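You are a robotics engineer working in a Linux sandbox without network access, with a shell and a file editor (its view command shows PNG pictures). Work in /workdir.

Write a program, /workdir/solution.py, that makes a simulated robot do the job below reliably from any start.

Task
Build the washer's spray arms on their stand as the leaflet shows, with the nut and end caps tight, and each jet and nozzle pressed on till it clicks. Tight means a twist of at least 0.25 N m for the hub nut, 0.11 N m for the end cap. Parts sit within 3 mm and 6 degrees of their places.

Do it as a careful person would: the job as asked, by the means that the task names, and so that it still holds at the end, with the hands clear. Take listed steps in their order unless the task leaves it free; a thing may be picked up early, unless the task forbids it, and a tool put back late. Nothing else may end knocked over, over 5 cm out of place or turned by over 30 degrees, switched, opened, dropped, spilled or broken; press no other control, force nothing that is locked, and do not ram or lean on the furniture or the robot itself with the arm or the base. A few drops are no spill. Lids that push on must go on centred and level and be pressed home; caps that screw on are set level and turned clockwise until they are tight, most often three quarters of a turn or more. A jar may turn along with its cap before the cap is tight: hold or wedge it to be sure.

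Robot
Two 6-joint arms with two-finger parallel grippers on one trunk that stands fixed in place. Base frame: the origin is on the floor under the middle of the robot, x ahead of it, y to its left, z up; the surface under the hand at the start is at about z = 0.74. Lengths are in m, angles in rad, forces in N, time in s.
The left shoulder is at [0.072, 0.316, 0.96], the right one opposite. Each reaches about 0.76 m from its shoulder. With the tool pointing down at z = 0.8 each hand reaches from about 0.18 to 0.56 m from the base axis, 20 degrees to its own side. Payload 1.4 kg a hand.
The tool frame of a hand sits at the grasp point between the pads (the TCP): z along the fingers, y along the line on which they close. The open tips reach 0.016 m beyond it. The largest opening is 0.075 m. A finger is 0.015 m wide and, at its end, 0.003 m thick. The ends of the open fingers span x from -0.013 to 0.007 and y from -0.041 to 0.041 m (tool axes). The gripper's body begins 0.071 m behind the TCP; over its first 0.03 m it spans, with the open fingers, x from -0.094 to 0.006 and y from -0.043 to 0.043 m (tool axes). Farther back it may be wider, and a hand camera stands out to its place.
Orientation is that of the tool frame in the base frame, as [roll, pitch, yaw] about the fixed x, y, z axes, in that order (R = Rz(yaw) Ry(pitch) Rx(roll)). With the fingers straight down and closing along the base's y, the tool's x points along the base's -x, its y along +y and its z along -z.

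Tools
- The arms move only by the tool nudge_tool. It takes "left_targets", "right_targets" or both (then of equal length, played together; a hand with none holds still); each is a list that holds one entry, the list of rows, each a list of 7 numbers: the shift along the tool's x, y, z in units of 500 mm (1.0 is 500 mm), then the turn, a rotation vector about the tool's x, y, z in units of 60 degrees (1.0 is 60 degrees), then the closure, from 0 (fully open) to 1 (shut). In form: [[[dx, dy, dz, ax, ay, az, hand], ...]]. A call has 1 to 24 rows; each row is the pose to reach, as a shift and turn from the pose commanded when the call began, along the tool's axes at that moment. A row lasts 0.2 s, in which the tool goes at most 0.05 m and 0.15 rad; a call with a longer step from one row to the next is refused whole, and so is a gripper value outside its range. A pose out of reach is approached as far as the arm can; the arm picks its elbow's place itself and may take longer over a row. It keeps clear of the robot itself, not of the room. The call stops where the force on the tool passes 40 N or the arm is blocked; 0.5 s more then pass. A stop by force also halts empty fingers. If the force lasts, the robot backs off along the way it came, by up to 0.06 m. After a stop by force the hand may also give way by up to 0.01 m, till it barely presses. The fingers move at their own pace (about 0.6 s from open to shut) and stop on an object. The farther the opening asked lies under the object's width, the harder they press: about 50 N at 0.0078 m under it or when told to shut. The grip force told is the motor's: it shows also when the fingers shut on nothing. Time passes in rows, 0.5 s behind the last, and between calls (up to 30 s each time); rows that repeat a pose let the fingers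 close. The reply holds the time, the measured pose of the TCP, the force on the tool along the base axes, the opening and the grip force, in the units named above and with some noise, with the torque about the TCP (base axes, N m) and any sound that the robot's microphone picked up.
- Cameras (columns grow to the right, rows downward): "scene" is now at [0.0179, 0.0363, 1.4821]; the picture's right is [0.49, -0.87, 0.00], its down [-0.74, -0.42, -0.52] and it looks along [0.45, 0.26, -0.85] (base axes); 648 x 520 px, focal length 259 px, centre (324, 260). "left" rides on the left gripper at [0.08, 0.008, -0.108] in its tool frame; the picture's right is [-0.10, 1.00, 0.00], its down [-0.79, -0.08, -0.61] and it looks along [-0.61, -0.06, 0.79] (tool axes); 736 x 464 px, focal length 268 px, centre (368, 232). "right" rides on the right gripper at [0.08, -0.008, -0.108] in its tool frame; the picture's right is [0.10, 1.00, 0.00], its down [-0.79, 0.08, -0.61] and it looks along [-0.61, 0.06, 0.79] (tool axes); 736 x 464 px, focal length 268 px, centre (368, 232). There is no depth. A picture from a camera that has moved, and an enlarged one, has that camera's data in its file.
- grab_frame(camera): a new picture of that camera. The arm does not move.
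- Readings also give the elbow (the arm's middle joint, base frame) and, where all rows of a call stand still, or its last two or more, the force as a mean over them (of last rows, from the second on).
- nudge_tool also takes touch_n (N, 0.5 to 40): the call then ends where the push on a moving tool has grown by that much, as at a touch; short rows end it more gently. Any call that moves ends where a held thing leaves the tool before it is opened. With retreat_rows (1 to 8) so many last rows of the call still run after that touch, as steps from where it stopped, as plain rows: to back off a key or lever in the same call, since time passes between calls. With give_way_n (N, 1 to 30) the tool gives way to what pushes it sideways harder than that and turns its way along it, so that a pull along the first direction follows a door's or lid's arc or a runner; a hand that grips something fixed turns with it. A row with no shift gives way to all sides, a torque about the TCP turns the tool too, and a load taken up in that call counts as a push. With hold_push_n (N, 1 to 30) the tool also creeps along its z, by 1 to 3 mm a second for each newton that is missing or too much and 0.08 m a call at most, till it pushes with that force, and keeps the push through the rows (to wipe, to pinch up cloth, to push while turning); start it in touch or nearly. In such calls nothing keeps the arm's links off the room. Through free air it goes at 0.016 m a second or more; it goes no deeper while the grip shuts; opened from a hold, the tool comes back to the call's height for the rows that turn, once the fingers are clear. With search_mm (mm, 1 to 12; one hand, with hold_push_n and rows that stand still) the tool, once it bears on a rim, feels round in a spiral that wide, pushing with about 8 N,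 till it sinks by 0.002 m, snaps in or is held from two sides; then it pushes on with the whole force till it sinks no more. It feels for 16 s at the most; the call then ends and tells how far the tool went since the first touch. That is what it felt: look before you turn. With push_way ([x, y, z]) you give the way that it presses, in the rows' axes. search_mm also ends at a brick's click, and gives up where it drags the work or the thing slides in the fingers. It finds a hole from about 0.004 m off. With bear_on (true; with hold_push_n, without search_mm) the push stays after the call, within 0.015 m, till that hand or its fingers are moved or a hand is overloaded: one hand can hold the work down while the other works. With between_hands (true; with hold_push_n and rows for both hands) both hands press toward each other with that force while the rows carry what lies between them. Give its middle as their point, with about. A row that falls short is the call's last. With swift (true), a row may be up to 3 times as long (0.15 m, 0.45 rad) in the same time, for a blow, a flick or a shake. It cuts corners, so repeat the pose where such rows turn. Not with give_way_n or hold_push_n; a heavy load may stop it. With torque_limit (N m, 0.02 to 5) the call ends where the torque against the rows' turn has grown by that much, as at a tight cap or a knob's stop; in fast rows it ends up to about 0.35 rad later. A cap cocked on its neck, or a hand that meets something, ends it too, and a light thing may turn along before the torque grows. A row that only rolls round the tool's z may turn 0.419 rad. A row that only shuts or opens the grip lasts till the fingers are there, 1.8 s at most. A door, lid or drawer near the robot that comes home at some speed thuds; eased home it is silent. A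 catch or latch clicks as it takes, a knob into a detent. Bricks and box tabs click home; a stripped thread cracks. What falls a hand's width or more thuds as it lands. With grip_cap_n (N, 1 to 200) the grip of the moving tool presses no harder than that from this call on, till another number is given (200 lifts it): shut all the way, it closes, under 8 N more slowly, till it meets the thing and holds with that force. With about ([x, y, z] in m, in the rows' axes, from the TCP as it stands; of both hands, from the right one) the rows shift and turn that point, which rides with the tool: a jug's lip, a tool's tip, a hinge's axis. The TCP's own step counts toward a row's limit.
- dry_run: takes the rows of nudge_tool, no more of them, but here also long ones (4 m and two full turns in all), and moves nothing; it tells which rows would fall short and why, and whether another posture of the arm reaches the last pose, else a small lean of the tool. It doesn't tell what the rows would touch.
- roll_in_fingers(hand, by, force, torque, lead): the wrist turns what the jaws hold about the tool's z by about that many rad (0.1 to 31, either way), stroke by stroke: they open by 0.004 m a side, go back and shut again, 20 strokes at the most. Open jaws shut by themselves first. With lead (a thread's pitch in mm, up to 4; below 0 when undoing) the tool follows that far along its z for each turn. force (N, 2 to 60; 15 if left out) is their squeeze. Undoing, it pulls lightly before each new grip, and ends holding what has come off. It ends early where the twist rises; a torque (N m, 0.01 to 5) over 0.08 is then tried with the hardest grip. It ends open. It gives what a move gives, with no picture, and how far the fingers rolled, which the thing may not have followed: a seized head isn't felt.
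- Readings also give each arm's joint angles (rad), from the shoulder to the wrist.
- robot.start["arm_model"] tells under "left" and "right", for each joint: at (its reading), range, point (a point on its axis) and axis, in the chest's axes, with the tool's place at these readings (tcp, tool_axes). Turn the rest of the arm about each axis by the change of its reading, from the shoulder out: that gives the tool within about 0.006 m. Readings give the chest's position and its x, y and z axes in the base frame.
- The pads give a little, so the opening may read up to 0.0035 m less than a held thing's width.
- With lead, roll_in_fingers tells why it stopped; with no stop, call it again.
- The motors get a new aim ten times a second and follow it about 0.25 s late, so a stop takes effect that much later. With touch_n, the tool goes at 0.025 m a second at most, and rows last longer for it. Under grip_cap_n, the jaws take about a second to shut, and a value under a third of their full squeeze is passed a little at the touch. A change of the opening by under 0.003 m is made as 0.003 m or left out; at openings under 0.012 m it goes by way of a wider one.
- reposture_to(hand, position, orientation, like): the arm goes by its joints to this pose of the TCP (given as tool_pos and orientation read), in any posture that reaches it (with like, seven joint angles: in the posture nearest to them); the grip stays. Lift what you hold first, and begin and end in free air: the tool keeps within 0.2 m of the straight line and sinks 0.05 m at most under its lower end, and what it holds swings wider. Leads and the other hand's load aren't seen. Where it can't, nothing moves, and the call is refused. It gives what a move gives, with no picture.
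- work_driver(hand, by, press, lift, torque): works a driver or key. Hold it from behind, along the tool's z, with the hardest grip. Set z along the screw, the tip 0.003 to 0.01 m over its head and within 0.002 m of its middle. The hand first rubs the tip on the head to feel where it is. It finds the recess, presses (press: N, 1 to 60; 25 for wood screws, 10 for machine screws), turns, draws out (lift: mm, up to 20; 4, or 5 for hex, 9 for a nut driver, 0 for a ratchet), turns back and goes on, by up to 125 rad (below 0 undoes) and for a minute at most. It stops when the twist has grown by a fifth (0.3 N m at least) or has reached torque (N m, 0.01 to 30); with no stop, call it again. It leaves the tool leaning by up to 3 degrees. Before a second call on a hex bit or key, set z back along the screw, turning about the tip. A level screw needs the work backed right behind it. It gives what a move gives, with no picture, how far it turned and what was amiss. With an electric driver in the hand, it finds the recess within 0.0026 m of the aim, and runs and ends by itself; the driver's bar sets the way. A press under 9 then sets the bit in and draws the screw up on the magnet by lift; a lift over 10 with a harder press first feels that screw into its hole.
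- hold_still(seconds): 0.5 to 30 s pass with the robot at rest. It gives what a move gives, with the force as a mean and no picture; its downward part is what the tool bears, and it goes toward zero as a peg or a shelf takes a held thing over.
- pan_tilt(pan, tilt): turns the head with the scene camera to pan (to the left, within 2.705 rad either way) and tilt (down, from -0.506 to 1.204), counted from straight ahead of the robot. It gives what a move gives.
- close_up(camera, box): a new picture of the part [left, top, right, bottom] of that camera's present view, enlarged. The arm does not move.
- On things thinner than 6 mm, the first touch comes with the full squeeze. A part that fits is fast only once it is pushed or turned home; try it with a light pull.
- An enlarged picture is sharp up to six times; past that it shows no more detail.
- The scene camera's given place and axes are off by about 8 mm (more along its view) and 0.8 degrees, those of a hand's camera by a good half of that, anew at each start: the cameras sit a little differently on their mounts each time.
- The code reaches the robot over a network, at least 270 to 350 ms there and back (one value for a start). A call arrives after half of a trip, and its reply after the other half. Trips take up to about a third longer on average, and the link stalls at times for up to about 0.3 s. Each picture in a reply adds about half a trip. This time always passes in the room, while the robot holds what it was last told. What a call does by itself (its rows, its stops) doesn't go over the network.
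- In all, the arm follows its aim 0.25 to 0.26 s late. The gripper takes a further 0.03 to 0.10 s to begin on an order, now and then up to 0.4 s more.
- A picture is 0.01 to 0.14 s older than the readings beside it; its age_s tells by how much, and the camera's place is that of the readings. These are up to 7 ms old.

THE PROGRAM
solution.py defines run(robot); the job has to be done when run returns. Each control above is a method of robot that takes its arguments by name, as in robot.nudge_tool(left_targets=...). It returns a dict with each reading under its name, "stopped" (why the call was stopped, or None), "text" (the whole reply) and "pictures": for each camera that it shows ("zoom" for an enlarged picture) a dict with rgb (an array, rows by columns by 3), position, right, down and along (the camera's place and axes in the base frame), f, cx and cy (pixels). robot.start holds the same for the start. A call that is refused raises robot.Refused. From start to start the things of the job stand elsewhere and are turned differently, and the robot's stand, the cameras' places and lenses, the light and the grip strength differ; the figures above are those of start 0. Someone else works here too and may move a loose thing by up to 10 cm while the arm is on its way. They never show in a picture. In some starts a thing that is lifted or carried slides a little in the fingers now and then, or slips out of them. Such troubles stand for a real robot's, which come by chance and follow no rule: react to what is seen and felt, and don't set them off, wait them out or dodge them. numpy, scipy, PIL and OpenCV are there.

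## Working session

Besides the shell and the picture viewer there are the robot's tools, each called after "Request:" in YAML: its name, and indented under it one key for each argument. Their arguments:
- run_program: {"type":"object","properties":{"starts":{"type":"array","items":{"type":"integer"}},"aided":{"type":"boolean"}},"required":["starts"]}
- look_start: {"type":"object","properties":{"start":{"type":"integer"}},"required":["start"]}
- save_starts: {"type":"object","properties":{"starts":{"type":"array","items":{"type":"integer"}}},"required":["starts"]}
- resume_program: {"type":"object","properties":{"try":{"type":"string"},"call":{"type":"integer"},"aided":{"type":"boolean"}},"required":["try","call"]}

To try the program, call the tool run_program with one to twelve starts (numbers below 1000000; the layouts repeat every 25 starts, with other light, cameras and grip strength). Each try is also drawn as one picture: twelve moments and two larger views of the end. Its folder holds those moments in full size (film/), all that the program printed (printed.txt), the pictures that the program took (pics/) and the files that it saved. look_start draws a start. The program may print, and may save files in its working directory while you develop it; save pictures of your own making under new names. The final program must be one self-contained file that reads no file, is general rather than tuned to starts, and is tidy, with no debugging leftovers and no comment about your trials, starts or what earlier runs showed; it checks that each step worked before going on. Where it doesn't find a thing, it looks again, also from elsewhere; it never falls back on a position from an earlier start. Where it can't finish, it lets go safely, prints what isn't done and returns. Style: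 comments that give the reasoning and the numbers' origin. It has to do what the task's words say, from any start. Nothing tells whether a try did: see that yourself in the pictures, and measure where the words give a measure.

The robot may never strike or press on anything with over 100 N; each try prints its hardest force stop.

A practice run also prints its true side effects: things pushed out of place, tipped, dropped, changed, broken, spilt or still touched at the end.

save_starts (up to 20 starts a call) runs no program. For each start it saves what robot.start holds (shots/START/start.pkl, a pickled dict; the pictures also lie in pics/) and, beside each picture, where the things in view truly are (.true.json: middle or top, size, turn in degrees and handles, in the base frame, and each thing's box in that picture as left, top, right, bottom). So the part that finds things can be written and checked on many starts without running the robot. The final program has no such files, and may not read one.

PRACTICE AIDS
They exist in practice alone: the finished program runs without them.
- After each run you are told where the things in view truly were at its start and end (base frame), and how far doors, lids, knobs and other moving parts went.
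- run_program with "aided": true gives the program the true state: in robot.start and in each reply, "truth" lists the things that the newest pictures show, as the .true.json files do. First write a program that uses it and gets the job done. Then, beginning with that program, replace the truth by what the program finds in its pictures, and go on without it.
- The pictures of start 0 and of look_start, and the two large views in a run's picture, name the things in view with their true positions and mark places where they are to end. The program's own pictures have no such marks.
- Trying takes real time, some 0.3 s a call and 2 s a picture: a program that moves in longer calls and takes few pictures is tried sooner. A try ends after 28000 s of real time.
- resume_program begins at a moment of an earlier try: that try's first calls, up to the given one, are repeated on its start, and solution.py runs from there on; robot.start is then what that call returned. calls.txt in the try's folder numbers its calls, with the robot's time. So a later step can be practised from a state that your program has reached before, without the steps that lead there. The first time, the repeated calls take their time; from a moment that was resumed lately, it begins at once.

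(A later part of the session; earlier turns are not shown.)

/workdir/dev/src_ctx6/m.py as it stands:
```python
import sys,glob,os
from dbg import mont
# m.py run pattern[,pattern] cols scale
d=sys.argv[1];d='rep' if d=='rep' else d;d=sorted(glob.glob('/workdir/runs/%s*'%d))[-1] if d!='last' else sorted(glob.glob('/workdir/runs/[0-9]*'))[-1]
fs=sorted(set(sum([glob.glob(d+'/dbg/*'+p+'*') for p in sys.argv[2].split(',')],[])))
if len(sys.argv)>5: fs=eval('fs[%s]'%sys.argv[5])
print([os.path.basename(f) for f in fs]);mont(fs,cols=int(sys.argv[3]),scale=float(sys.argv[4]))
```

View /workdir/pics/a.png

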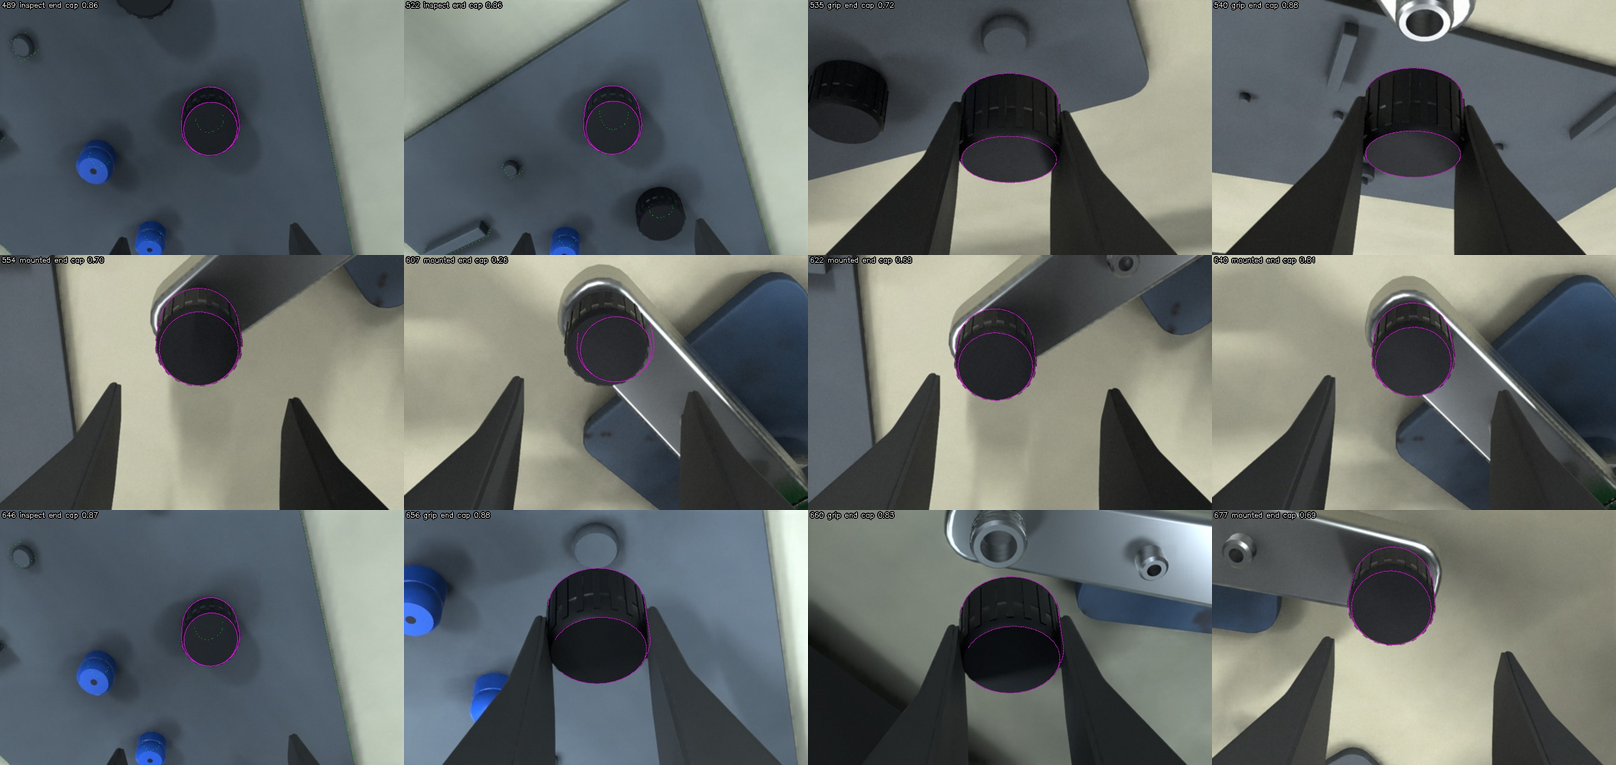

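```bash
cd /workdir/runs; f() { sed -n $2p 029_start$1/out.txt | sed 's/  */ /g' | grep -v "locate\| settle \| dip \|board \|settled\|cand \|found \|flat \|True \[" | cut -c1-190; }; f 13 183,203; f 13 290,308; f 13 400,436;  f 13 709,734; f 13 800,830; f 13 905,990; grep -h " tight " 029*/out.txt | tr '\n' ' '
```

```text
=== checkpoint bearing ring call 122 t 241
---- seat 1 wash arm
 inspect wash arm 0.74 [-2.5 0.1 1.6] [-0.0151 -0.001 0.9999] ground 0.757
 plan wash arm 5.1 left tilts [30, 30] roomy 1 1 to None
 hover wash arm 0.67 [-0.9 0.8 -1.7 -0.3 -0.1 0. ]
 shut 0.0476 54.9 [ 3.4 -1.4 -1.3 -0.3 -0.1 0.6]
 grip wash arm 0.46 0.65 change [-0.1 -2.2 0.6 -0.8 -0.6 -0.3] middle [ 3. -2.3 10.8] sd [0.3 0.2 0.2 0.5 0.2 0.1] width 0.0476
 guide [0.99, 0.99, 0.99] [1.0] [ 5.6 0.4 4.1 -0.1 -0. 0.8] sd [2.7 1.6 2.4 0.6 0.6 0.2]
 grip wash arm 0.69 0.93 change [-1. 0.2 -0.6 0.3 -1.1 -0.2] middle [ 2.2 -2. 10.1] sd [0.2 0.2 0.1 0.2 0.2 0.1] width 0.0476
SETBACK out of reach [('fill', 2264), ('mount', 1788), ('line_up', 1749), ('line', 698), ('angles', 611)]
=== checkpoint setback call 138 t 267
 truth [('arm stand', [0.368, -0.204, 0.802], 0), ('bearing ring', [0.368, -0.204, 0.784], 0), ('wash arm', [0.351, -0.198, 0.887], 1), ('arm spacer', [0.709, -0.524, 0.757], 0), ('rinse arm
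 inspect wash arm 0.68 [-4.6 2.6 0. ] [-0.0141 0.0084 0.9999] ground 0.7383
 plan wash arm 4.9 right tilts [25, 25] roomy 1 1 to None
 hover wash arm 0.75 [ 9. -1.3 -0.6 0.7 0.2 -0.4]
 shut 0.048 55.0 [ 1.4 2.9 -1.5 0.5 0.9 0.2]
 [169 nudge_tool 338s] {} ['stopped in row 6 (right hand): the held thing left the tool; the commanded pose is now the measured one']
SETBACK the right arm was stopped on its way [('fill', 2263), ('fetch', 2215), ('pick', 1524), ('line', 698), ('follow', 671)]
=== checkpoint setback call 170 t 339
 truth [('arm stand', [0.368, -0.204, 0.802], 0), ('bearing ring', [0.368, -0.204, 0.784], 0), ('wash arm', [0.305, 0.098, 0.755], 0), ('arm spacer', [0.709, -0.524, 0.757], 0), ('rinse arm'
 hover wash arm 0.68 [ 9.1 -4.7 0.1 0. 0.1 -0.9]
 shut 0.0476 54.7 [ 1.6 2.6 1.9 0.9 0.5 -0.1]
 grip wash arm 0.47 0.68 change [-3.7 -0.1 -0.6 0.6 -0.8 -0.2] middle [-0.9 0. 11.4] sd [0.2 0.3 0.4 0.2 0.6 0.1] width 0.0476
 guide [0.96, 0.94, 0.91] [1.0] [ 1.9 1.6 -0. 0.3 0.3 0.2] sd [0.5 0.5 0.2 0.5 0.5 0. ]
 grip wash arm 0.56 0.63 change [-0.3 -0.3 3.3 -0. -0.8 0.2] middle [-1.1 -0.3 14.7] sd [0.3 0.3 0.4 0.5 0.5 0.1] width 0.0476
 guide [0.94, 0.89, 0.83] [0.95] [ 0.4 -1.3 -0. 0.1 -0.2 -0.2] sd [0.3 0.4 0.1 0.4 0.3 0.1]
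 entered [-0.7 -0.5 41.1] [-6.3, 0.8, -2.6] 0.0476
 lowered [ 0.3 -0.3 -0. ] [-0.2, 0.2, 2.2] 0.0476
 guide [0.78, 0.75, 0.73] [0.81] [-1.3 -0.4 -0.4 0.1 -0.4 0.1] sd [0.1 0.1 0.2 0.1 0.1 0.1]
 mounted wash arm 0.48 0.65 [-0.6 -0.5 -2.3 0.6 0.2 0.1] [0.5 0.64 0.61 0.64 0.64 0.63 0.58 0.46 0.34 0.29 0.3 0.31 0.28 0.23 0.2 0.17 0.16]
=== checkpoint wash arm call 221 t 431
---- seat 2 spacer
 inspect spacer 0.95 [-7.8 11.1 6.6] [-0.0259 0.0029 0.9997] ground 0.754
 hover spacer 0.61 [18. -4.6 3.2 -0.1 -1.9 -0. ]
SETBACK out of reach [('fill', 2263), ('fetch', 2212), ('snatch', 1589), ('pick', 1511), ('line', 698), ('angles', 611)]
=== checkpoint setback call 226 t 442
 truth [('arm stand', [0.368, -0.204, 0.802], 0), ('bearing ring', [0.368, -0.204, 0.784], 0), ('wash arm', [0.367, -0.204, 0.804], 0), ('arm spacer', [0.709, -0.524, 0.757], 0), ('rinse arm
=== checkpoint hub nut call 483 t 957
---- seat 6 end cap
 inspect end cap 0.86 [-1. 4.6 3.2] [-0.0239 0.0063 0.9997] ground 0.7508
 plan end cap 6.0 right tilts [35, 35] roomy 1 1 to None
 hover end cap 0.9 [ 5.3 -4. 3.7 0.8 -0.9 0. ]
 shut 0.046 0.1 [ 1.2 1.8 11.5 1.8 0.4 0.1]
SETBACK the fingers missed the end cap [('fill', 2263), ('fetch', 2215), ('pick', 1522)]
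=== checkpoint setback call 509 t 1014
 truth [('arm stand', [0.368, -0.204, 0.802], 0), ('bearing ring', [0.368, -0.204, 0.784], 0), ('wash arm', [0.367, -0.203, 0.804], 0), ('arm spacer', [0.367, -0.204, 0.818], 0), ('rinse arm
 entered [-1.3 -1.2 5.9] [-3.9, 0.2, 7.2] 0.0269
 tighten right 230
 guide [0.65, 0.63, 0.58] [0.85] [-3.5 -1. -0.6 0.1 0.2 -0.8] sd [0.2 0.2 0.3 0.2 0.2 0.1]
 mounted end cap 0.7 0.58 [ 0.3 0.5 8.8 -0.6 0.7 0.2] [0.31 0.34 0.35 0.4 0.41 0.39 0.4 0.5 0.67 0.68 0.69 0.71 0.68 0.6 0.46 0.34 0.28]
 [597 nudge_tool 1225s] {'torque_limit': 0.25} ['stopped in row 5 (right hand): the torque grew by the amount asked; the commanded pose is now the measured one']
 stroke 20 False [ 2.5 0.5 -1.6] [2.2, 0.3, 0.2] [0.0, 0.01, -0.04] 0.0269
 [602 nudge_tool 1232s] {'torque_limit': 0.25} ['stopped in row 3 (right hand): the torque grew by the amount asked; the commanded pose is now the measured one']
 stroke 3 False [ 2. -0.2 -1.1] [0.5, -0.9, -0.2] [0.04, -0.02, 0.0] 0.0269
 guide [0.67, 0.66, 0.65] [0.61, 0.62, 0.6] [-3.5 3.5 -7.1 0.3 0.2 -1.8] sd [0.1 0.1 0.3 0.4 0.5 0.1]
 mounted end cap 0.26 0.45 [ 0. -0.2 -4.7 0.3 0.2 0. ] [ 0.27 0.2 0.15 0.17 0.15 0.15 0.15 0.13 0.11 0.08 0.05 0.05 0.03 0.02 0.01 -0.02 -0.02]
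 tight 3.02 turns
SETBACK the end cap is stuck before it is home [('fill', 2268), ('tighten', 1878)]
=== checkpoint setback call 607 t 1236
 truth [('arm stand', [0.367, -0.204, 0.802], 0), ('bearing ring', [0.368, -0.204, 0.784], 0), ('wash arm', [0.367, -0.203, 0.804], 0), ('arm spacer', [0.367, -0.204, 0.818], 0), ('rinse arm
 guide [0.63, 0.57, 0.52] [0.86] [-1.1 1.5 -2.1 0.4 0.2 -0.1] sd [0.2 0.1 0.2 0.1 0.2 0.1]
 entered [-0.1 -0.6 5.8] [-3.7, 6.2, 7.6] 0.0265
 tighten right 235
 guide [0.66, 0.58, 0.57] [0.89] [ 3.3 -6.3 0.6 0.3 0.4 -0.3] sd [0.1 0.1 0.2 0.2 0.1 0.1]
 mounted end cap 0.69 0.65 [-0.1 0.8 8.7 -0.8 -0.1 -0.2] [0.34 0.34 0.34 0.4 0.39 0.41 0.48 0.64 0.66 0.7 0.69 0.68 0.64 0.55 0.42 0.28 0.22]
 [718 nudge_tool 1475s] {'torque_limit': 0.25} ['stopped in row 5 (right hand): the torque grew by the amount asked; the commanded pose is now the measured one']
 stroke 17 False [ 0.9 2.8 -0.7] [-0.9, -0.8, 0.4] [0.18, -0.27, 0.04] 0.0269
 [724 nudge_tool 1483s] {'torque_limit': 0.25} ['stopped in row 4 (right hand): the torque grew by the amount asked; the commanded pose is now the measured one']
 stroke 5 False [ 2.7 0.9 -1.3] [-0.4, -0.2, 1.7] [0.07, -0.1, 0.01] 0.0269
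 guide [0.82, 0.78, 0.78] [0.8] [ -2.5 2. -13.5 -0.3 -0.2 0.3] sd [0.4 0.3 1.4 0.5 0.5 0.1]
 mounted end cap 0.77 0.71 [-2. -0.8 15.5 0.7 -2. -0. ] [0.26 0.26 0.24 0.31 0.31 0.33 0.32 0.35 0.37 0.43 0.46 0.48 0.57 0.6 0.63 0.61 0.56]
 tight 3.01 turns
SETBACK the end cap is stuck before it is home [('fill', 2268), ('tighten', 1878)]
=== checkpoint setback call 729 t 1487
 truth [('arm stand', [0.368, -0.204, 0.802], 0), ('bearing ring', [0.368, -0.204, 0.784], 0), ('wash arm', [0.368, -0.204, 0.804], 0), ('arm spacer', [0.367, -0.205, 0.818], 0), ('rinse arm
 tighten right 235
 guide [0.7, 0.65, 0.61] [0.91] [ 4.6 0.3 0.4 0.2 0.3 -0.4] sd [0.2 0.1 0.2 0.2 0.2 0.1]
 mounted end cap 0.78 0.69 [-0.1 0.6 2.7 -1.3 0. -0.3] [0.48 0.71 0.79 0.75 0.77 0.75 0.71 0.66 0.49 0.35 0.21 0.15 0.14 0.13 0.14 0.15 0.14]
 [749 nudge_tool 1522s] {'torque_limit': 0.25} ['stopped in row 4 (right hand): the torque grew by the amount asked; the commanded pose is now the measured one']
 stroke 4 False [ 2.2 0.6 -0.6] [-0.4, 0.2, 1.0] [0.17, -0.17, -0.01] 0.0269
 [754 nudge_tool 1528s] {'torque_limit': 0.25} ['stopped in row 4 (right hand): the torque grew by the amount asked; the commanded pose is now the measured one']
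 stroke 2 False [ 2.1 1. -0.2] [0.1, -0.5, 1.1] [0.15, -0.1, 0.0] 0.0269
 guide [0.83, 0.81, 0.8] [0.8] [ -3.7 2.2 -13.6 -0.3 -0.2 0.5] sd [0.4 0.3 1.4 0.5 0.5 0.1]
 mounted end cap 0.58 0.46 [-0.7 -0.5 13.3 0.2 -0.7 0.2] [0.24 0.26 0.27 0.31 0.31 0.31 0.31 0.35 0.39 0.41 0.46 0.47 0.52 0.55 0.56 0.56 0.53]
 tight 0.02 turns
SETBACK the end cap is stuck before it is home [('fill', 2268), ('tighten', 1878)]
=== checkpoint setback call 759 t 1532
 truth [('arm stand', [0.368, -0.204, 0.802], 0), ('bearing ring', [0.368, -0.204, 0.784], 0), ('wash arm', [0.368, -0.204, 0.804], 0), ('arm spacer', [0.367, -0.205, 0.818], 0), ('rinse arm
   tight 6.3 turns    tight 3.02 turns    tight 3.02 turns    tight 6.29 turns    tight 3.02 turns    tight 0.03 turns    tight 3.01 turns    tight 0.02 turns    tight 0.02 turns    tight 0.01 turns    tight 0.02 turns    tight 0.02 turns    tight 0.01 turns    tight 6.3 turns    tight 3.02 turns    tight 0.03 turns    tight 3.02 turns 
```

```bash
cd /workdir/runs; grep -h "^calibrated" 029*/out.txt | sed 's/  */ /g'; sed -n 106,131p 029_start13/out.txt | sed 's/  */ /g' | tr '\n' ';'; echo; f() { sed -n $2p 029_start$1/out.txt | sed 's/  */ /g' | grep -v "locate\|cand \|flat \|True \[" | cut -c1-190; }; f 13 500,575; f 13 720,732
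```

```text
calibrated left [ 0.4 0.2 -0.4 1.6 2. -3.8] [ 2.1 -6. -4.9 -0.2 0. 0. ] [10.1 13.7 -3.7 0.5 -0.9 0. ] [ 0. 0.06 0.04 0.39 0.11 -0.01 0.21 0.07 0.01 0.05 0.13 0.07]
calibrated right [-0.4 -0.4 0.2 -3.8 -0.9 -0.8] [-0.7 -0.3 -4.7 -0.3 0.4 -0. ] [-13.8 8.4 3.5 -0.8 -0. -0. ] [ 0. 0.02 0.01 0.2 -0.01 -0.02 0.13 0.01 0.05 0.07 0.08 0.06]
calibrated left [ 1.1 0.4 0.2 3.2 2.7 -1.2] [ 8.2 -5.6 -1.4 0.3 -0.2 0.1] [ 7.4 4.9 -6.9 -0.2 -1.1 0. ] [ 0. 0.02 0.01 0.23 -0.15 -0.01 0.08 -0.08 -0. 0.17 0.13 0.1 ]
calibrated right [ 0.8 0.8 -0.4 -4.2 2.5 0.3] [-6.7 -0.6 3.3 -0.1 0.3 0. ] [-17.4 1.3 0.1 0.3 -1.1 0. ] [ 0. 0.05 0.03 0.24 -0.03 -0. 0.16 0.06 0.04 0.08 0.16 0.12]
calibrated left [ 0.3 -0.1 -0. 2.6 -0.9 -0.7] [ 3.9 -1.1 -4.6 -0.3 0.7 -0. ] [ 8.9 -1.6 -4.4 0. -0.3 0. ] [ 0. 0.03 0.03 0.26 0.22 -0. 0.17 0.05 0.05 0.08 0.16 0.08]
calibrated right [ 0.7 -0.4 -0.5 4.3 1.5 -1.1] [ 1.3 -1.3 5.1 0.1 -0.5 -0. ] [13.4 2.5 -8.3 -0.2 -0.3 0. ] [ 0. 0.03 -0.03 0.44 -0.17 0.02 0.13 0.1 0.1 0.05 0.12 0.1 ]
calibrated left [ 1.1 0. -0.3 1.3 1.3 -0.1] [ 1.7 -0.6 6.9 -0.6 -0. 0. ] [-4.8 8.7 -3.4 -0.1 -0.7 0. ] [ 0. 0.07 0.01 0.32 0.16 -0.06 0.1 0.05 0.07 0.13 0.16 0.1 ]
 cand hub nut 0.38 0.27 [ 0.7266 -0.3524 0.755 ]; found hub nut 0.87 [ 0.3277 -0.5376 0.75 ] 1; stand [ 28.1 -20.4 25. 0.6 -2.9 0.5] 0.81; stand [-3. 2.2 -3.9 1.3 -0.6 0.4] 0.6; stand [-9.7 6.2 -4.6 0. -0.5 -0.4] 0.73; stand [-4.5 -0.5 -4.3 -1.3 -0.7 -1. ] 0.96; stand [-1.7 -4.6 0.2 -0.2 -0.1 0.2] 0.62; stand [-3.7 -3. -3.6 -1.8 -0.5 -0.7] 0.73; stand [-1.1 2.5 -1.3 -1.2 -0.8 0.2] 0.55; stand [-4. 7.4 1.7 -0.7 0. -0. ] 0.86; stand [-0.7 -1.2 -4.9 -1.1 -1.1 0.6] 0.59; stand [-1.3 2.3 4.4 -0.2 -0.5 0. ] 0.9;calibrated left [ 1.1 0.4 0.2 3.2 2.7 -1.2] [ 8.2 -5.6 -1.4 0.3 -0.2 0.1] [ 7.4 4.9 -6.9 -0.2 -1.1 0. ] [ 0. 0.02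 0.01 0.23 -0.15 -0.01 0.08 -0.08 -0. 0.17 0.13 0.1 ]; flat 0.83 [-2.3 0. -0.1] [0.8 0.3 1.2 0.1 0.1 0.2]; stand [-24.1 3.2 -12.5 1.3 4.2 0.3] 0.95; stand [ 4.7 6. 0.9 -0.6 -0.1 -0.1] 0.92; stand [-1.5 2. -4.5 -0.2 0.7 0.2] 0.96; stand [-0.8 1.2 0.8 0.1 -0. -0. ] 0.9; stand [ 1.2 1.7 1.8 -0. 0.4 0.2] 0.92; stand [ 0.6 0.3 0.2 -0. 0.1 0.1] 0.91; stand [-2.5 -1. -1.9 0.1 0.3 0. ] 0.9; stand [-0.9 0.6 -0.1 -0. 0.2 0. ] 0.89; stand [ 0.5 -0.8 0. -0. -0.1 0. ] 0.91; stand [-3.4 3.1 4.2 0.2 -0.3 0.3] 0.86;calibrated right [ 0.8 0.8 -0.4 -4.2 2.5 0.3] [-6.7 -0.6 3.3 -0.1 0.3 0. ] [-17.4 1.3 0.1 0.3 -1.1 0. ] [ 0. 0.05 0.03 0.24 -0.03 -0. 0.16 0.06 0.04 0.08 0.16 0.12]; flat 0.94 [ 0.7 -0.1 -0.1] [0.6 0.2 0.9 0.1 0.1 0.2];
 found end cap 0.9 [0.4692 0.1694 0.7573] 2
 found end cap 0.89 [0.4053 0.1694 0.7573] 2
 found hub nut 0.88 [ 0.3278 -0.5379 0.75 ] 1
 board 1 0.99 [-1. -6.2 1.6 -0. -0. -0.5]
 inspect spacer 0.95 [-8.6 3.9 7.3] [-0.0245 0.0029 0.9997] ground 0.7547
 plan spacer 8.5 right tilts [51, 50] roomy 1 1 to (array([ 0.26, -0.62, 0.74]), array([0., 0., 1.]))
 hover spacer 0.95 [ 1.2 5.5 -0.3 0.1 0. 0.1]
 dip 9.0 -> [-1.5 1.7 -8.2] [-14.5, 5.5, 3.3]
 settle [ 0.6 -1.4 0. -0. -0.1 0. ] [ 0. 0. -0.4 0. 0. -1.27]
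 settle [-2.6 0.6 0. 1. 0.4 0. ] [ 0. 0. 1.5 0. 0. -0.33]
 settle [-1.8 0.2 0. 1.1 0.3 0. ] [ 0. 0. 0.98 0. 0. -0.33]
 settle [-5.1 1.6 0. 1.6 1.3 0. ] [0. 0. 2.86 0. 0. 0. ]
 settled [-8.6 2.9 0. 2.3 3.1 0. ] high -6.2
 dip -11.2 -> [ 1.4 0.1 -8.4] [13.2, -5.3, -2.5]
 settle [-2.4 0.3 0. 1.7 1.1 0. ] [ 0. 0. 1.23 0. 0. -0.44]
 settle [ 1.8 -1.1 0. 1.7 0.3 0. ] [ 0. 0. -0.97 0. 0. 0. ]
 settle [ 4.6 -2. 0. 1.6 -0.7 0. ] [ 0. 0. -2.34 0. 0. 0. ]
 settle [ 4.4 -1.9 0. 1.8 -0.7 0. ] [ 0. 0. -2.24 0. 0. 0. ]
 settled [-1. 0.5 0. 2.3 0.2 0. ] high 20.6
 dip 20.6 -> [ 7.7 -2.9 19.3] [-9.2, 3.9, 3.1]
 dip 19.3 -> [ 3.1 -0.8 -0.9] [-14.9, 5.3, 3.5]
 shut 0.0452 54.8 [ 2.9 -0.7 -1.4 -2.4 -0.6 1.5]
 grip spacer 0.93 0.92 change [-0.8 0.1 -2.4 0.1 0.3 0.1] middle [3. 0.1 7.1] sd [0.2 0.1 0. 0.1 0.1 1.5] width 0.0452
 grip spacer 0.91 0.95 change [-0.4 -0.3 0.3 0.1 -0.2 0.1] middle [ 2.6 -0.1 7.4] sd [0.1 0.2 0. 0.1 0.1 1.5] width 0.0452
 dip 7.0 -> [-2.5 4.1 0.5] [1.3, 0.3, 2.7]
 put [-2.5 4. 0.7 0.8 0.6 0.1]
 inspect spacer 0.98 [-0.5 0.1 -2.3] [-0.0004 0.0107 0.9999] ground 0.7374
 plan spacer 4.0 right tilts [10, 10] roomy 1 1 to None
 hover spacer 0.96 [-0.3 -0.2 -1.9 -0.7 -0.1 -0.2]
 settle [ 2. -2. 0. -0.8 -0.5 0. ] [ 0. 0. -0.53 0. 0. 0.71]
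 settled [-0.5 0.9 0. -0.6 -0.2 0. ] high 10.0
 dip 10.0 -> [ 1.6 -2.4 0.8] [-4.0, 6.2, 2.5]
 shut 0.0449 55.6 [ 1.9 -2.6 0.8 0.3 -0.1 -1.1]
 grip spacer 0.81 0.64 change [-0.3 -0. 1. 0.3 0. -0.1] middle [ 2.4 0.1 13. ] sd [0.1 0.2 0.2 0.2 0.3 1.1] width 0.0449
 guide [0.62, 0.53, 0.41] [0.85] [ 2.5 -0.7 -0.3 0. -0.1 -0.2] sd [0.1 0.1 0.1 0.2 0.2 0. ]
 post 0.89 [ 0.4 0.1 0.1 0.1 0. -0.1]
 grip spacer 0.81 0.76 change [ 0.4 -0.2 -0.8 0. 1.6 -0.4] middle [ 2.5 -0.1 12.3] sd [0.1 0.1 0.1 0.2 0.2 1. ] width 0.0449
 settle [ 3.3 -0.1 0. 0.5 -1.3 0. ] [ 0. 0. -0.64 0. 0. -1.16]
 settle [ 2.2 1.5 0. 0.7 -1.2 0. ] [ 0. 0. -0.53 0. 0. 1. ]
 settle [-2.5 -0.3 0. 0.5 -1. 0. ] [0. 0. 0.51 0. 0. 0.48]
 settled [-0.5 1.1 0. 0.5 -1.1 0. ] high 10.5
 guide [0.61, 0.5, 0.34] [0.83] [-0.8 0.6 0.4 0. -0.1 0.4] sd [0.1 0.1 0.1 0.2 0.2 0. ]
 post 0.93 [ 0.3 0.1 0.2 0. 0. -0.2]
 dip 6.0 -> [ 1.7 -1.7 -1.4] [0.4, 0.4, 1.8]
 settle [-0.4 2.1 0. 0.6 -1.3 0. ] [0. 0. 0. 0. 0. 2.39]
 settled [-0.1 0.2 0. 0.2 -1.4 0. ] high 3.7
 dip 12.7 -> [-0.7 -0.7 1.8] [0.4, 0.4, 3.5]
 dip 1.8 -> [-1.1 -0.9 -1.3] [-1.1, 0.6, 3.3]
 entered [-1.1 -0.9 20.7] [-1.1, 0.6, 3.3] 0.0449
 lowered [-0.1 -0.8 -0.9] [1.5, 0.6, 2.7] 0.0449
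 guide [0.63, 0.41, 0.38] [0.84] [-0.1 -0. -1. -0.1 -0. -0. ] sd [0.1 0.1 0.1 0.2 0.2 0. ]
 post 0.91 [ 0.4 0.1 0.1 0. 0. -0.1]
 mounted spacer 0.89 0.71 [-0.3 1.3 -1.3 1.2 0.1 0.3] [0.84 0.88 0.84 0.86 0.77 0.65 0.54 0.53 0.52 0.51 0.51 0.48 0.44 0.35 0.3 0.23 0.21]
=== checkpoint spacer call 296 t 559
---- seat 3 rinse arm
 settle [-0.3 3.3 0. 0.2 -0.4 0. ] [ 0. 0. -0.85 0. 0. 2.94]
 settle [ 2.3 -1.2 0. -1.7 -2.1 0. ] [ 0. 0. 0. 0. 0. -3.22]
 settled [-0.2 -0.3 0. -0.6 -0.6 0. ] high -1.6
 dip -6.6 -> [ 8.1 9. 12.6] [8.0, 8.9, -1.5]
 settle [-4.4 -5. 0. -1.4 0.2 0. ] [ 0. 0. 2.86 0. 0. -0.31]
 settle [ 1.1 1.7 0. -0.1 -0.8 0. ] [ 0. 0. -0.8 0. 0. 0.33]
 settle [-2.2 -2.9 0. -1.1 -0.3 0. ] [ 0. 0. 1.51 0. 0. -0.5 ]
 settle [ 1.8 2.9 0. -0.2 -1. 0. ] [ 0. 0. -1.3 0. 0. 0.63]
 settled [-0.9 -1.2 0. -1.1 -0.8 0. ] high 10.3
 dip 10.3 -> [-1.6 -1.5 -2.5] [-6.1, -7.1, 2.3]
 dip -2.5 -> [ 1.1 2.2 11.6] [10.0, 9.0, -1.9]
 shut 0.046 0.1 [ 1.2 1.8 11.5 1.8 0.4 0.1]
SETBACK the fingers missed the end cap [('fill', 2263), ('fetch', 2215), ('pick', 1522)]
```

```bash
cd /workdir/src; cat b_vis.py; cat replay.py; python m.py 029_start13 060[67]_*seat,072[89]_*seat 2 0.9
```

```text
from a_geo import *
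# ---------------------------------------------------------------- shapes

CREASE, OUTLINE, HOLE = range(3)


class Solid:
    """A convex piece. Its edges show as the outline, and where it folds by more than `crease`."""

    def __init__(self, points, crease=0.5, weight=1.):
        hull = ConvexHull(points)
        self.points, self.weight = points[hull.vertices], weight
        self.planes = np.unique(hull.equations.round(6), axis=0)
        normals = hull.equations[:, :3]
        face, corner = np.divmod(np.arange(3 * len(normals)), 3)
        other = hull.neighbors.ravel()
        fold = angle_between(normals[face], normals[other])
        keep = (face < other) & (fold > 2e-3)
        face, corner = face[keep], corner[keep]
        self.a, self.b = (points[hull.simplices[face, (corner + k) % 3]] for k in (1, 2))
        self.n1, self.n2, self.sharp = normals[face], normals[other[keep]], fold[keep] > crease

    def edges(self, eye):
        """Both ends, the outward direction and the sort of each edge that faces the eye."""
        f1, f2 = (np.sum((eye - self.a) * n, 1) > 0 for n in (self.n1, self.n2))
        k = (f1 != f2) | (f1 & f2 & self.sharp)
        return self.a[k], self.b[k], (self.n1 + self.n2)[k], np.where(f1 != f2, OUTLINE, CREASE)[k]

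    def hides(self, X, eye):
        """Which lines of sight pass through the piece (shrunk by 0.2 mm, to spare its own skin)."""
        near = X @ self.planes[:, :3].T + self.planes[:, 3] + 0.2 * MM
        far = self.planes[:, :3] @ eye + self.planes[:, 3] + 0.2 * MM
        t = near / np.where(np.abs(near - far) < 1e-12, 1e-12, near - far)
        enter = np.where(near > 0, np.where(far > 0, 2, t), 0).max(1)
        leave = np.where((far > 0) & (near <= 0), t, 1).min(1)
        return enter < leave


class Rim:
    """A level loop on a face that looks up (facing 1), down (-1) or outward (0): the rim of a
    hole, or a groove. A blind hole is darker than the face."""

    def __init__(self, points, facing=1, weight=2., blind=True):
        self.points, self.weight, self.sort = points, weight, HOLE if blind else CREASE
        self.normals = facing * UP if facing else unit(points - points.mean(0))

    def edges(self, eye):
        a, b = self.points, np.roll(self.points, -1, 0)
        k = np.sum(unit(eye - a) * self.normals, 1) > 0.15
        return a[k], b[k], (a.mean(0) - (a + b) / 2)[k], np.full(k.sum(), self.sort)

    def hides(self, X, eye):
        return np.zeros(len(X), bool)


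# The builders take millimetres.
def circle(r, z, x=0., n=32):
    a = np.arange(n) * 2 * np.pi / n
    return np.c_[x + r * np.cos(a), r * np.sin(a), np.full(n, z)] * MM


def oblong(a, b, z, r=0.):
    """A rectangle of half sides a and b, its corners rounded by r."""
    t = np.linspace(0, np.pi / 2, 6 if r else 1)
    return np.vstack([np.c_[sx * (a - r) + r * np.cos(t + k * np.pi / 2),
                            sy * (b - r) + r * np.sin(t + k * np.pi / 2), np.full(len(t), z)]
                      for k, (sx, sy) in enumerate(((1, 1), (-1, 1), (-1, -1), (1, -1)))]) * MM


def lathe(*profile, x=0., n=32, **looks):
    return Solid(np.vstack([circle(r, z, x, n) for r, z in profile]), **looks)


def stack(*layers, **looks):
    return Solid(np.vstack(layers), **looks)


# ---------------------------------------------------------------- pictures

def camera_pose(picture):
    axes = np.c_[picture['right'], picture['down'], picture['along']]
    return pose(rotm(rotvec(axes)), picture['position'])


class View:
    """A picture with its camera's pose, and the shapes known to stand in the way."""

    def __init__(self, image, f, centre, T, hiders=(), valid=None):
        self.image, self.f, self.centre, self.T = image, f, np.asarray(centre), T
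        self.hiders, self.size = list(hiders), np.array(image.shape[1::-1])
        self.valid = np.ones(image.shape[:2], np.uint8) if valid is None else valid

    @classmethod
    def of(cls, picture, T, hiders=()):
        image = cv2.GaussianBlur(np.asarray(picture['rgb'], np.float32), (0, 0), 0.7)
        return cls(image, picture['f'], (picture['cx'] - 0.5, picture['cy'] - 0.5), T, hiders)

    @property
    def eye(self):
        return self.T[:3, 3]

    def project(self, X):
        c = apply(inv(self.T), X)
        return c[..., :2] / np.maximum(c[..., 2:], 1e-3) * self.f + self.centre

    def ray(self, uv):
        uv = (np.asarray(uv, float) - self.centre) / self.f
        return np.concatenate([uv, np.ones_like(uv[..., :1])], -1) @ self.T[:3, :3].T

    def on_level(self, uv, z):
        d = self.ray(uv)
        return self.eye + d * (z - self.eye[2]) / d[..., 2:]

    def shows(self, uv):
        inside = np.all((uv > 2) & (uv < self.size - 3), -1)
        u, v = np.moveaxis(np.clip(uv, 0, self.size - 1).astype(int), -1, 0)
        return inside & (self.valid[v, u] > 0)

    def patch(self, X, half, grain, along=None):
        """What a camera at the same place would show round X, with `grain` metres a pixel: aimed
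        at X, or along a given way. Straight down gives a plan, in which sizes are true."""
        along = unit(X - self.eye) if along is None else along
        down = unit(np.cross(along, self.T[:3, 0]))
        R = np.c_[np.cross(down, along), down, along]
        at, n = (X - self.eye) @ R / grain, 2 * int(half / grain) + 1
        lens = lambda f, c: np.array([[f, 0, c[0]], [0, f, c[1]], [0, 0, 1]])
        H = lens(self.f, self.centre) @ self.T[:3, :3].T @ R @ np.linalg.inv(lens(at[2], n // 2 - at))
        depth = max((X - self.eye) @ self.T[:3, 2], 0.05)
        smooth = cv2.GaussianBlur(self.image, (0, 0), 0.55 * self.f * grain / depth)
        flags = cv2.INTER_LINEAR | cv2.WARP_INVERSE_MAP
        image = cv2.warpPerspective(smooth, H, (n, n), flags=flags, borderMode=cv2.BORDER_REPLICATE)
        valid = cv2.erode(cv2.warpPerspective(self.valid, H, (n, n), flags=flags), np.ones((5, 5)))
        view = View(image, at[2], n // 2 - at[:2], pose(R, self.eye), (), valid)
        for shape, T in self.hiders:
            corners = [view.project(apply(T, piece.points)) for piece in shape]
            pieces = [piece for piece, uv in zip(shape, corners) if uv.max(0).min() > 0 and uv.min(0).max() < n]
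            view.hiders += [(pieces, T)] if pieces else []
        return view

    def behind(self, hiders):
        return View(self.image, self.f, self.centre, self.T, hiders, self.valid)


def sample(image, uv):
    m = uv.astype(np.float32).reshape(-1, uv.shape[-2], 2)
    out = cv2.remap(image, m[..., 0], m[..., 1], cv2.INTER_LINEAR, borderMode=cv2.BORDER_REPLICATE)
    return out.reshape(uv.shape[:-1] + image.shape[2:])


def visible_edges(shape, T, view, count):
    """Points spread over the edges that the view should show: on the shape, in the picture,
    the outward normal there, and the sort of edge."""
    eye = apply(inv(T), view.eye)
    edges = [piece.edges(eye) for piece in shape]
    owner = np.repeat(np.arange(len(shape)), [len(e[0]) for e in edges])
    a, b, out, sort = (np.concatenate(column) for column in zip(*edges))
    if not len(a):
        return a, a[:, :2], a[:, :2], sort
    seen = norm(np.cross(b - a, unit(a - eye))) / norm(a - eye)
    length = np.r_[0, np.cumsum(seen * np.array([piece.weight for piece in shape])[owner])]
    at = (np.arange(count) + 0.5) / count * length[-1]
    k = np.searchsorted(length, at) - 1
    X = a[k] + (b - a)[k] * ((at - length[k]) / np.diff(length)[k])[:, None]
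    W = apply(T, X)
    uv = view.project(W)
    along, outward = (view.project(apply(T, X + 1e-4 * unit(d[k]))) - uv for d in (b - a, out))
    normal = unit(along[:, ::-1] * [1, -1])
    normal[np.sum(normal * outward, 1) < 0] *= -1
    ok = view.shows(uv) & ((W - view.eye) @ view.T[:3, 2] > 0.02)
    for i, piece in enumerate(shape):
        test = ok & (owner[k] != i)
        ok[test] = ~piece.hides(X[test], eye)
    for other, place in view.hiders:
        there, from_there = apply(inv(place), W), apply(inv(place), view.eye)
        for piece in other:
            ok[ok] = ~piece.hides(there[ok], from_there)
    return X[ok], uv[ok], normal[ok], sort[k][ok]


def gradient(image):
    return [cv2.Sobel(image, cv2.CV_32F, *d, scale=1 / 8) for d in ((1, 0), (0, 1))]


class Search:
    """Slides a shape's edges over a patch and rates how well their directions agree with the
    picture's, from 0 for chance to 1. Contrast counts only up to a few grey levels a pixel,
    so dim edges weigh as much as highlights. `tint` mixes the colours so that the part is
    brighter than its ground; then its outline has a known sign, as the rim of a hole has.
    The rating falls if less than the share `least` of the edges is in view."""

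    def __init__(self, patch, tint=None, floor=1.5, least=0.125):
        self.patch, self.tinted, self.least = patch, tint is not None, least
        gx, gy = gradient(patch.image)
        power = (gx * gx + gy * gy).mean(2) + floor ** 2
        fields = [((gx * gx - gy * gy).mean(2) / power, 2 * (gx * gy).mean(2) / power)]
        for mix in (tint if self.tinted else (0, 0, 0), (1 / 3,) * 3):
            x, y = gx @ np.float32(mix), gy @ np.float32(mix)
            size = -np.sqrt(x * x + y * y + floor ** 2)
            fields.append((x / size, y / size))
        self.fields = [np.dstack(f) * patch.valid[..., None] for f in fields]

    def map(self, shape, T, reach, count=160):
        """The rating for each shift by up to `reach` pixels."""
        _, uv, normal, sort = visible_edges(shape, T, self.patch, count)
        if not self.tinted:
            sort = np.where(sort == OUTLINE, CREASE, sort)
        doubled = np.c_[normal[:, 0] ** 2 - normal[:, 1] ** 2, 2 * normal.prod(1)]
        weights = np.where(sort[:, None] == CREASE, doubled, normal).astype(np.float32)
        fields = [np.pad(f, ((reach,) * 2, (reach,) * 2, (0, 0))) for f in self.fields]
        n = 2 * reach + 1
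        total = np.zeros((n, n), np.float32)
        for (u, v), w, s in zip(np.rint(uv).astype(int), weights, sort):
            total += fields[s][v:v + n, u:u + n] @ w
        return total / max(len(uv), count * self.least)

    def best(self, shape, T, reach, count=160):
        """The best rating within `reach` metres across the line of sight, and its pose."""
        view = self.patch
        grain = (T[:3, 3] - view.eye) @ view.T[:3, 2] / view.f
        pixels = int(reach / grain)
        rating = self.map(shape, T, pixels, count)
        v, u = np.unravel_index(rating.argmax(), rating.shape)
        return rating.max(), shift(T, view.T[:3, :2] @ [u - pixels, v - pixels] * grain)


def nearest_edges(view, uv, normal, sort, reach, tint):
    """The sharpest edge within `reach` pixels across each point, nearer ones preferred;
    and its strength in grey levels a pixel."""
    step = max(0.5, reach / 16)
    d = np.arange(-reach - 2 * step, reach + 2.01 * step, step)
    line = uv[:, None] + d[:, None] * normal[:, None]
    aside = max(1, step) * normal[:, None, ::-1] * [-1, 1]
    profile = sum(sample(view.image, line + k * aside) for k in (-1, 0, 1)) / 3
    drop = (profile[:, :-2] - profile[:, 2:]) / 2 / min(step, 1.5)
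    slope = norm(drop) / np.sqrt(3)
    slope[sort == HOLE] = np.maximum(drop[sort == HOLE].mean(2), 0)
    if tint is not None:
        slope[sort == OUTLINE] = np.maximum(drop[sort == OUTLINE] @ tint, 0)
    d, mid = d[2:-2], slope[:, 1:-1]
    peak = (mid >= slope[:, :-2]) & (mid > slope[:, 2:])
    k = np.where(peak, np.sqrt(mid) * np.exp(-0.7 * (d / reach) ** 2), 0).argmax(1)
    rows = np.arange(len(k))
    left, top, right = (slope[rows, k + i] for i in range(3))
    fine = np.clip(0.5 * (left - right) / np.minimum(left - 2 * top + right, -1e-6), -0.5, 0.5)
    return uv + (d[k] + step * fine)[:, None] * normal, np.where(peak[rows, k], top, 0)


def refine(views, shape, T, expected, prior, reaches, tint=None, count=300):
    """Pulls the pose on to the pictures' edges, with an ever shorter reach (Gauss-Newton,
    with outliers weighed down). Gives the pose, the share of edge points met, and the
    pose's weight matrix."""
    H, share = prior, 0.
    for reach in reaches:
        found = []
        for view in views:
            X, uv, normal, sort = visible_edges(shape, T, view, count)
            if len(X) >= 8:
                pixels = max(2., reach * view.f / norm(apply(T, X.mean(0)) - view.eye))
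                at, slope = nearest_edges(view, uv, normal, sort, pixels, tint)
                found.append((view, X, at, normal, np.clip(slope - 0.5, 0, 1), pixels))
        for tolerance in (0.6, 0.4, 0.25, 0.18) if found else ():
            H, pull, met = prior.copy(), -prior @ diff(T, expected), []
            for view, X, at, normal, trust, pixels in found:
                W = apply(T, X)
                miss = np.sum((at - view.project(W)) * normal, 1)
                c = apply(inv(view.T), W)
                g = np.c_[normal, -np.sum(normal * c[:, :2], 1) / c[:, 2]] * view.f / c[:, 2:]
                g = g @ view.T[:3, :3].T
                J = np.c_[g, np.cross(W - T[:3, 3], g)]
                scale = max(0.5, pixels * tolerance)
                # Neighbouring points err alike, so a picture counts as 40 points at most.
                w = trust / (1 + (miss / scale) ** 2) ** 2 / scale ** 2 * min(1, 40 / len(miss))
                H += J.T @ (J * w[:, None])
                pull += J.T @ (miss * w)
                met.append((np.abs(miss) < max(1., 0.3 * pixels)) & (trust > 0.3))
            T, share = moved(T, np.linalg.solve(H, pull)), np.concatenate(met).mean()
    return T, share, H

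"""Offline replay of a recorded try: S,robot,job=load('017',ck) ; the solution's calls get the recorded replies."""
import sys,os,glob,json,pickle,importlib.util,numpy as np
from PIL import Image
class End(BaseException): pass
class Replay:
    class Refused(Exception): pass
    def __init__(s,d,S):
        s.S=S;L=pickle.load(open(d+'/log.pkl','rb'));s.log={l[0]:l for l in L}
        pics=sorted([f for f in glob.glob(d+'/pics/*.png') if not os.path.basename(f).startswith('000')],key=lambda f:int(os.path.basename(f).split('_')[0]))
        ns=[l[0] for l in L if l[1] in('close_up','grab_frame')];s.pics=dict(zip(ns,pics[len(pics)-len(ns):]))
        s.start=pickle.load(open(d+'/start.pkl','rb')) if os.path.exists(d+'/start.pkl') else {}
    def __getattr__(s,name):
        def f(**kw):
            n=s.S.STATE['n']
            if n not in s.log or s.log[n][1]!=name: raise End('call %d %s differs'%(n,name))
            r=dict(s.log[n][3]);r.setdefault('text','')
            if n in s.pics:
                p=json.load(open(s.pics[n][:-3]+'json'));p['rgb']=np.array(Image.open(s.pics[n]).convert('RGB'))
                r['pictures']={'zoom' if name=='close_up' else kw['camera']:p}
            return r
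        return f
def load(run,ck=None,out='/workdir/runs/rep'):
    d=sorted(glob.glob('/workdir/runs/%s*'%run))[-1]
    os.system('rm -rf %s; mkdir -p %s'%(out,out));os.chdir(out)
    spec=importlib.util.spec_from_file_location('S','/workdir/solution.py');S=importlib.util.module_from_spec(spec);sys.modules['S']=S;spec.loader.exec_module(S)
    S.OUT=sys.stdout
    robot=S.Spy(Replay(d,S))
    return S,robot,(S.thaw(d+'/ck/%04d.pkl'%ck,robot) if ck is not None else None)
['0607_200_seat_0.62.jpg', '0607_202_seat_0.62.jpg', '0729_241_seat_0.80.jpg', '0729_243_seat_0.80.jpg']
```

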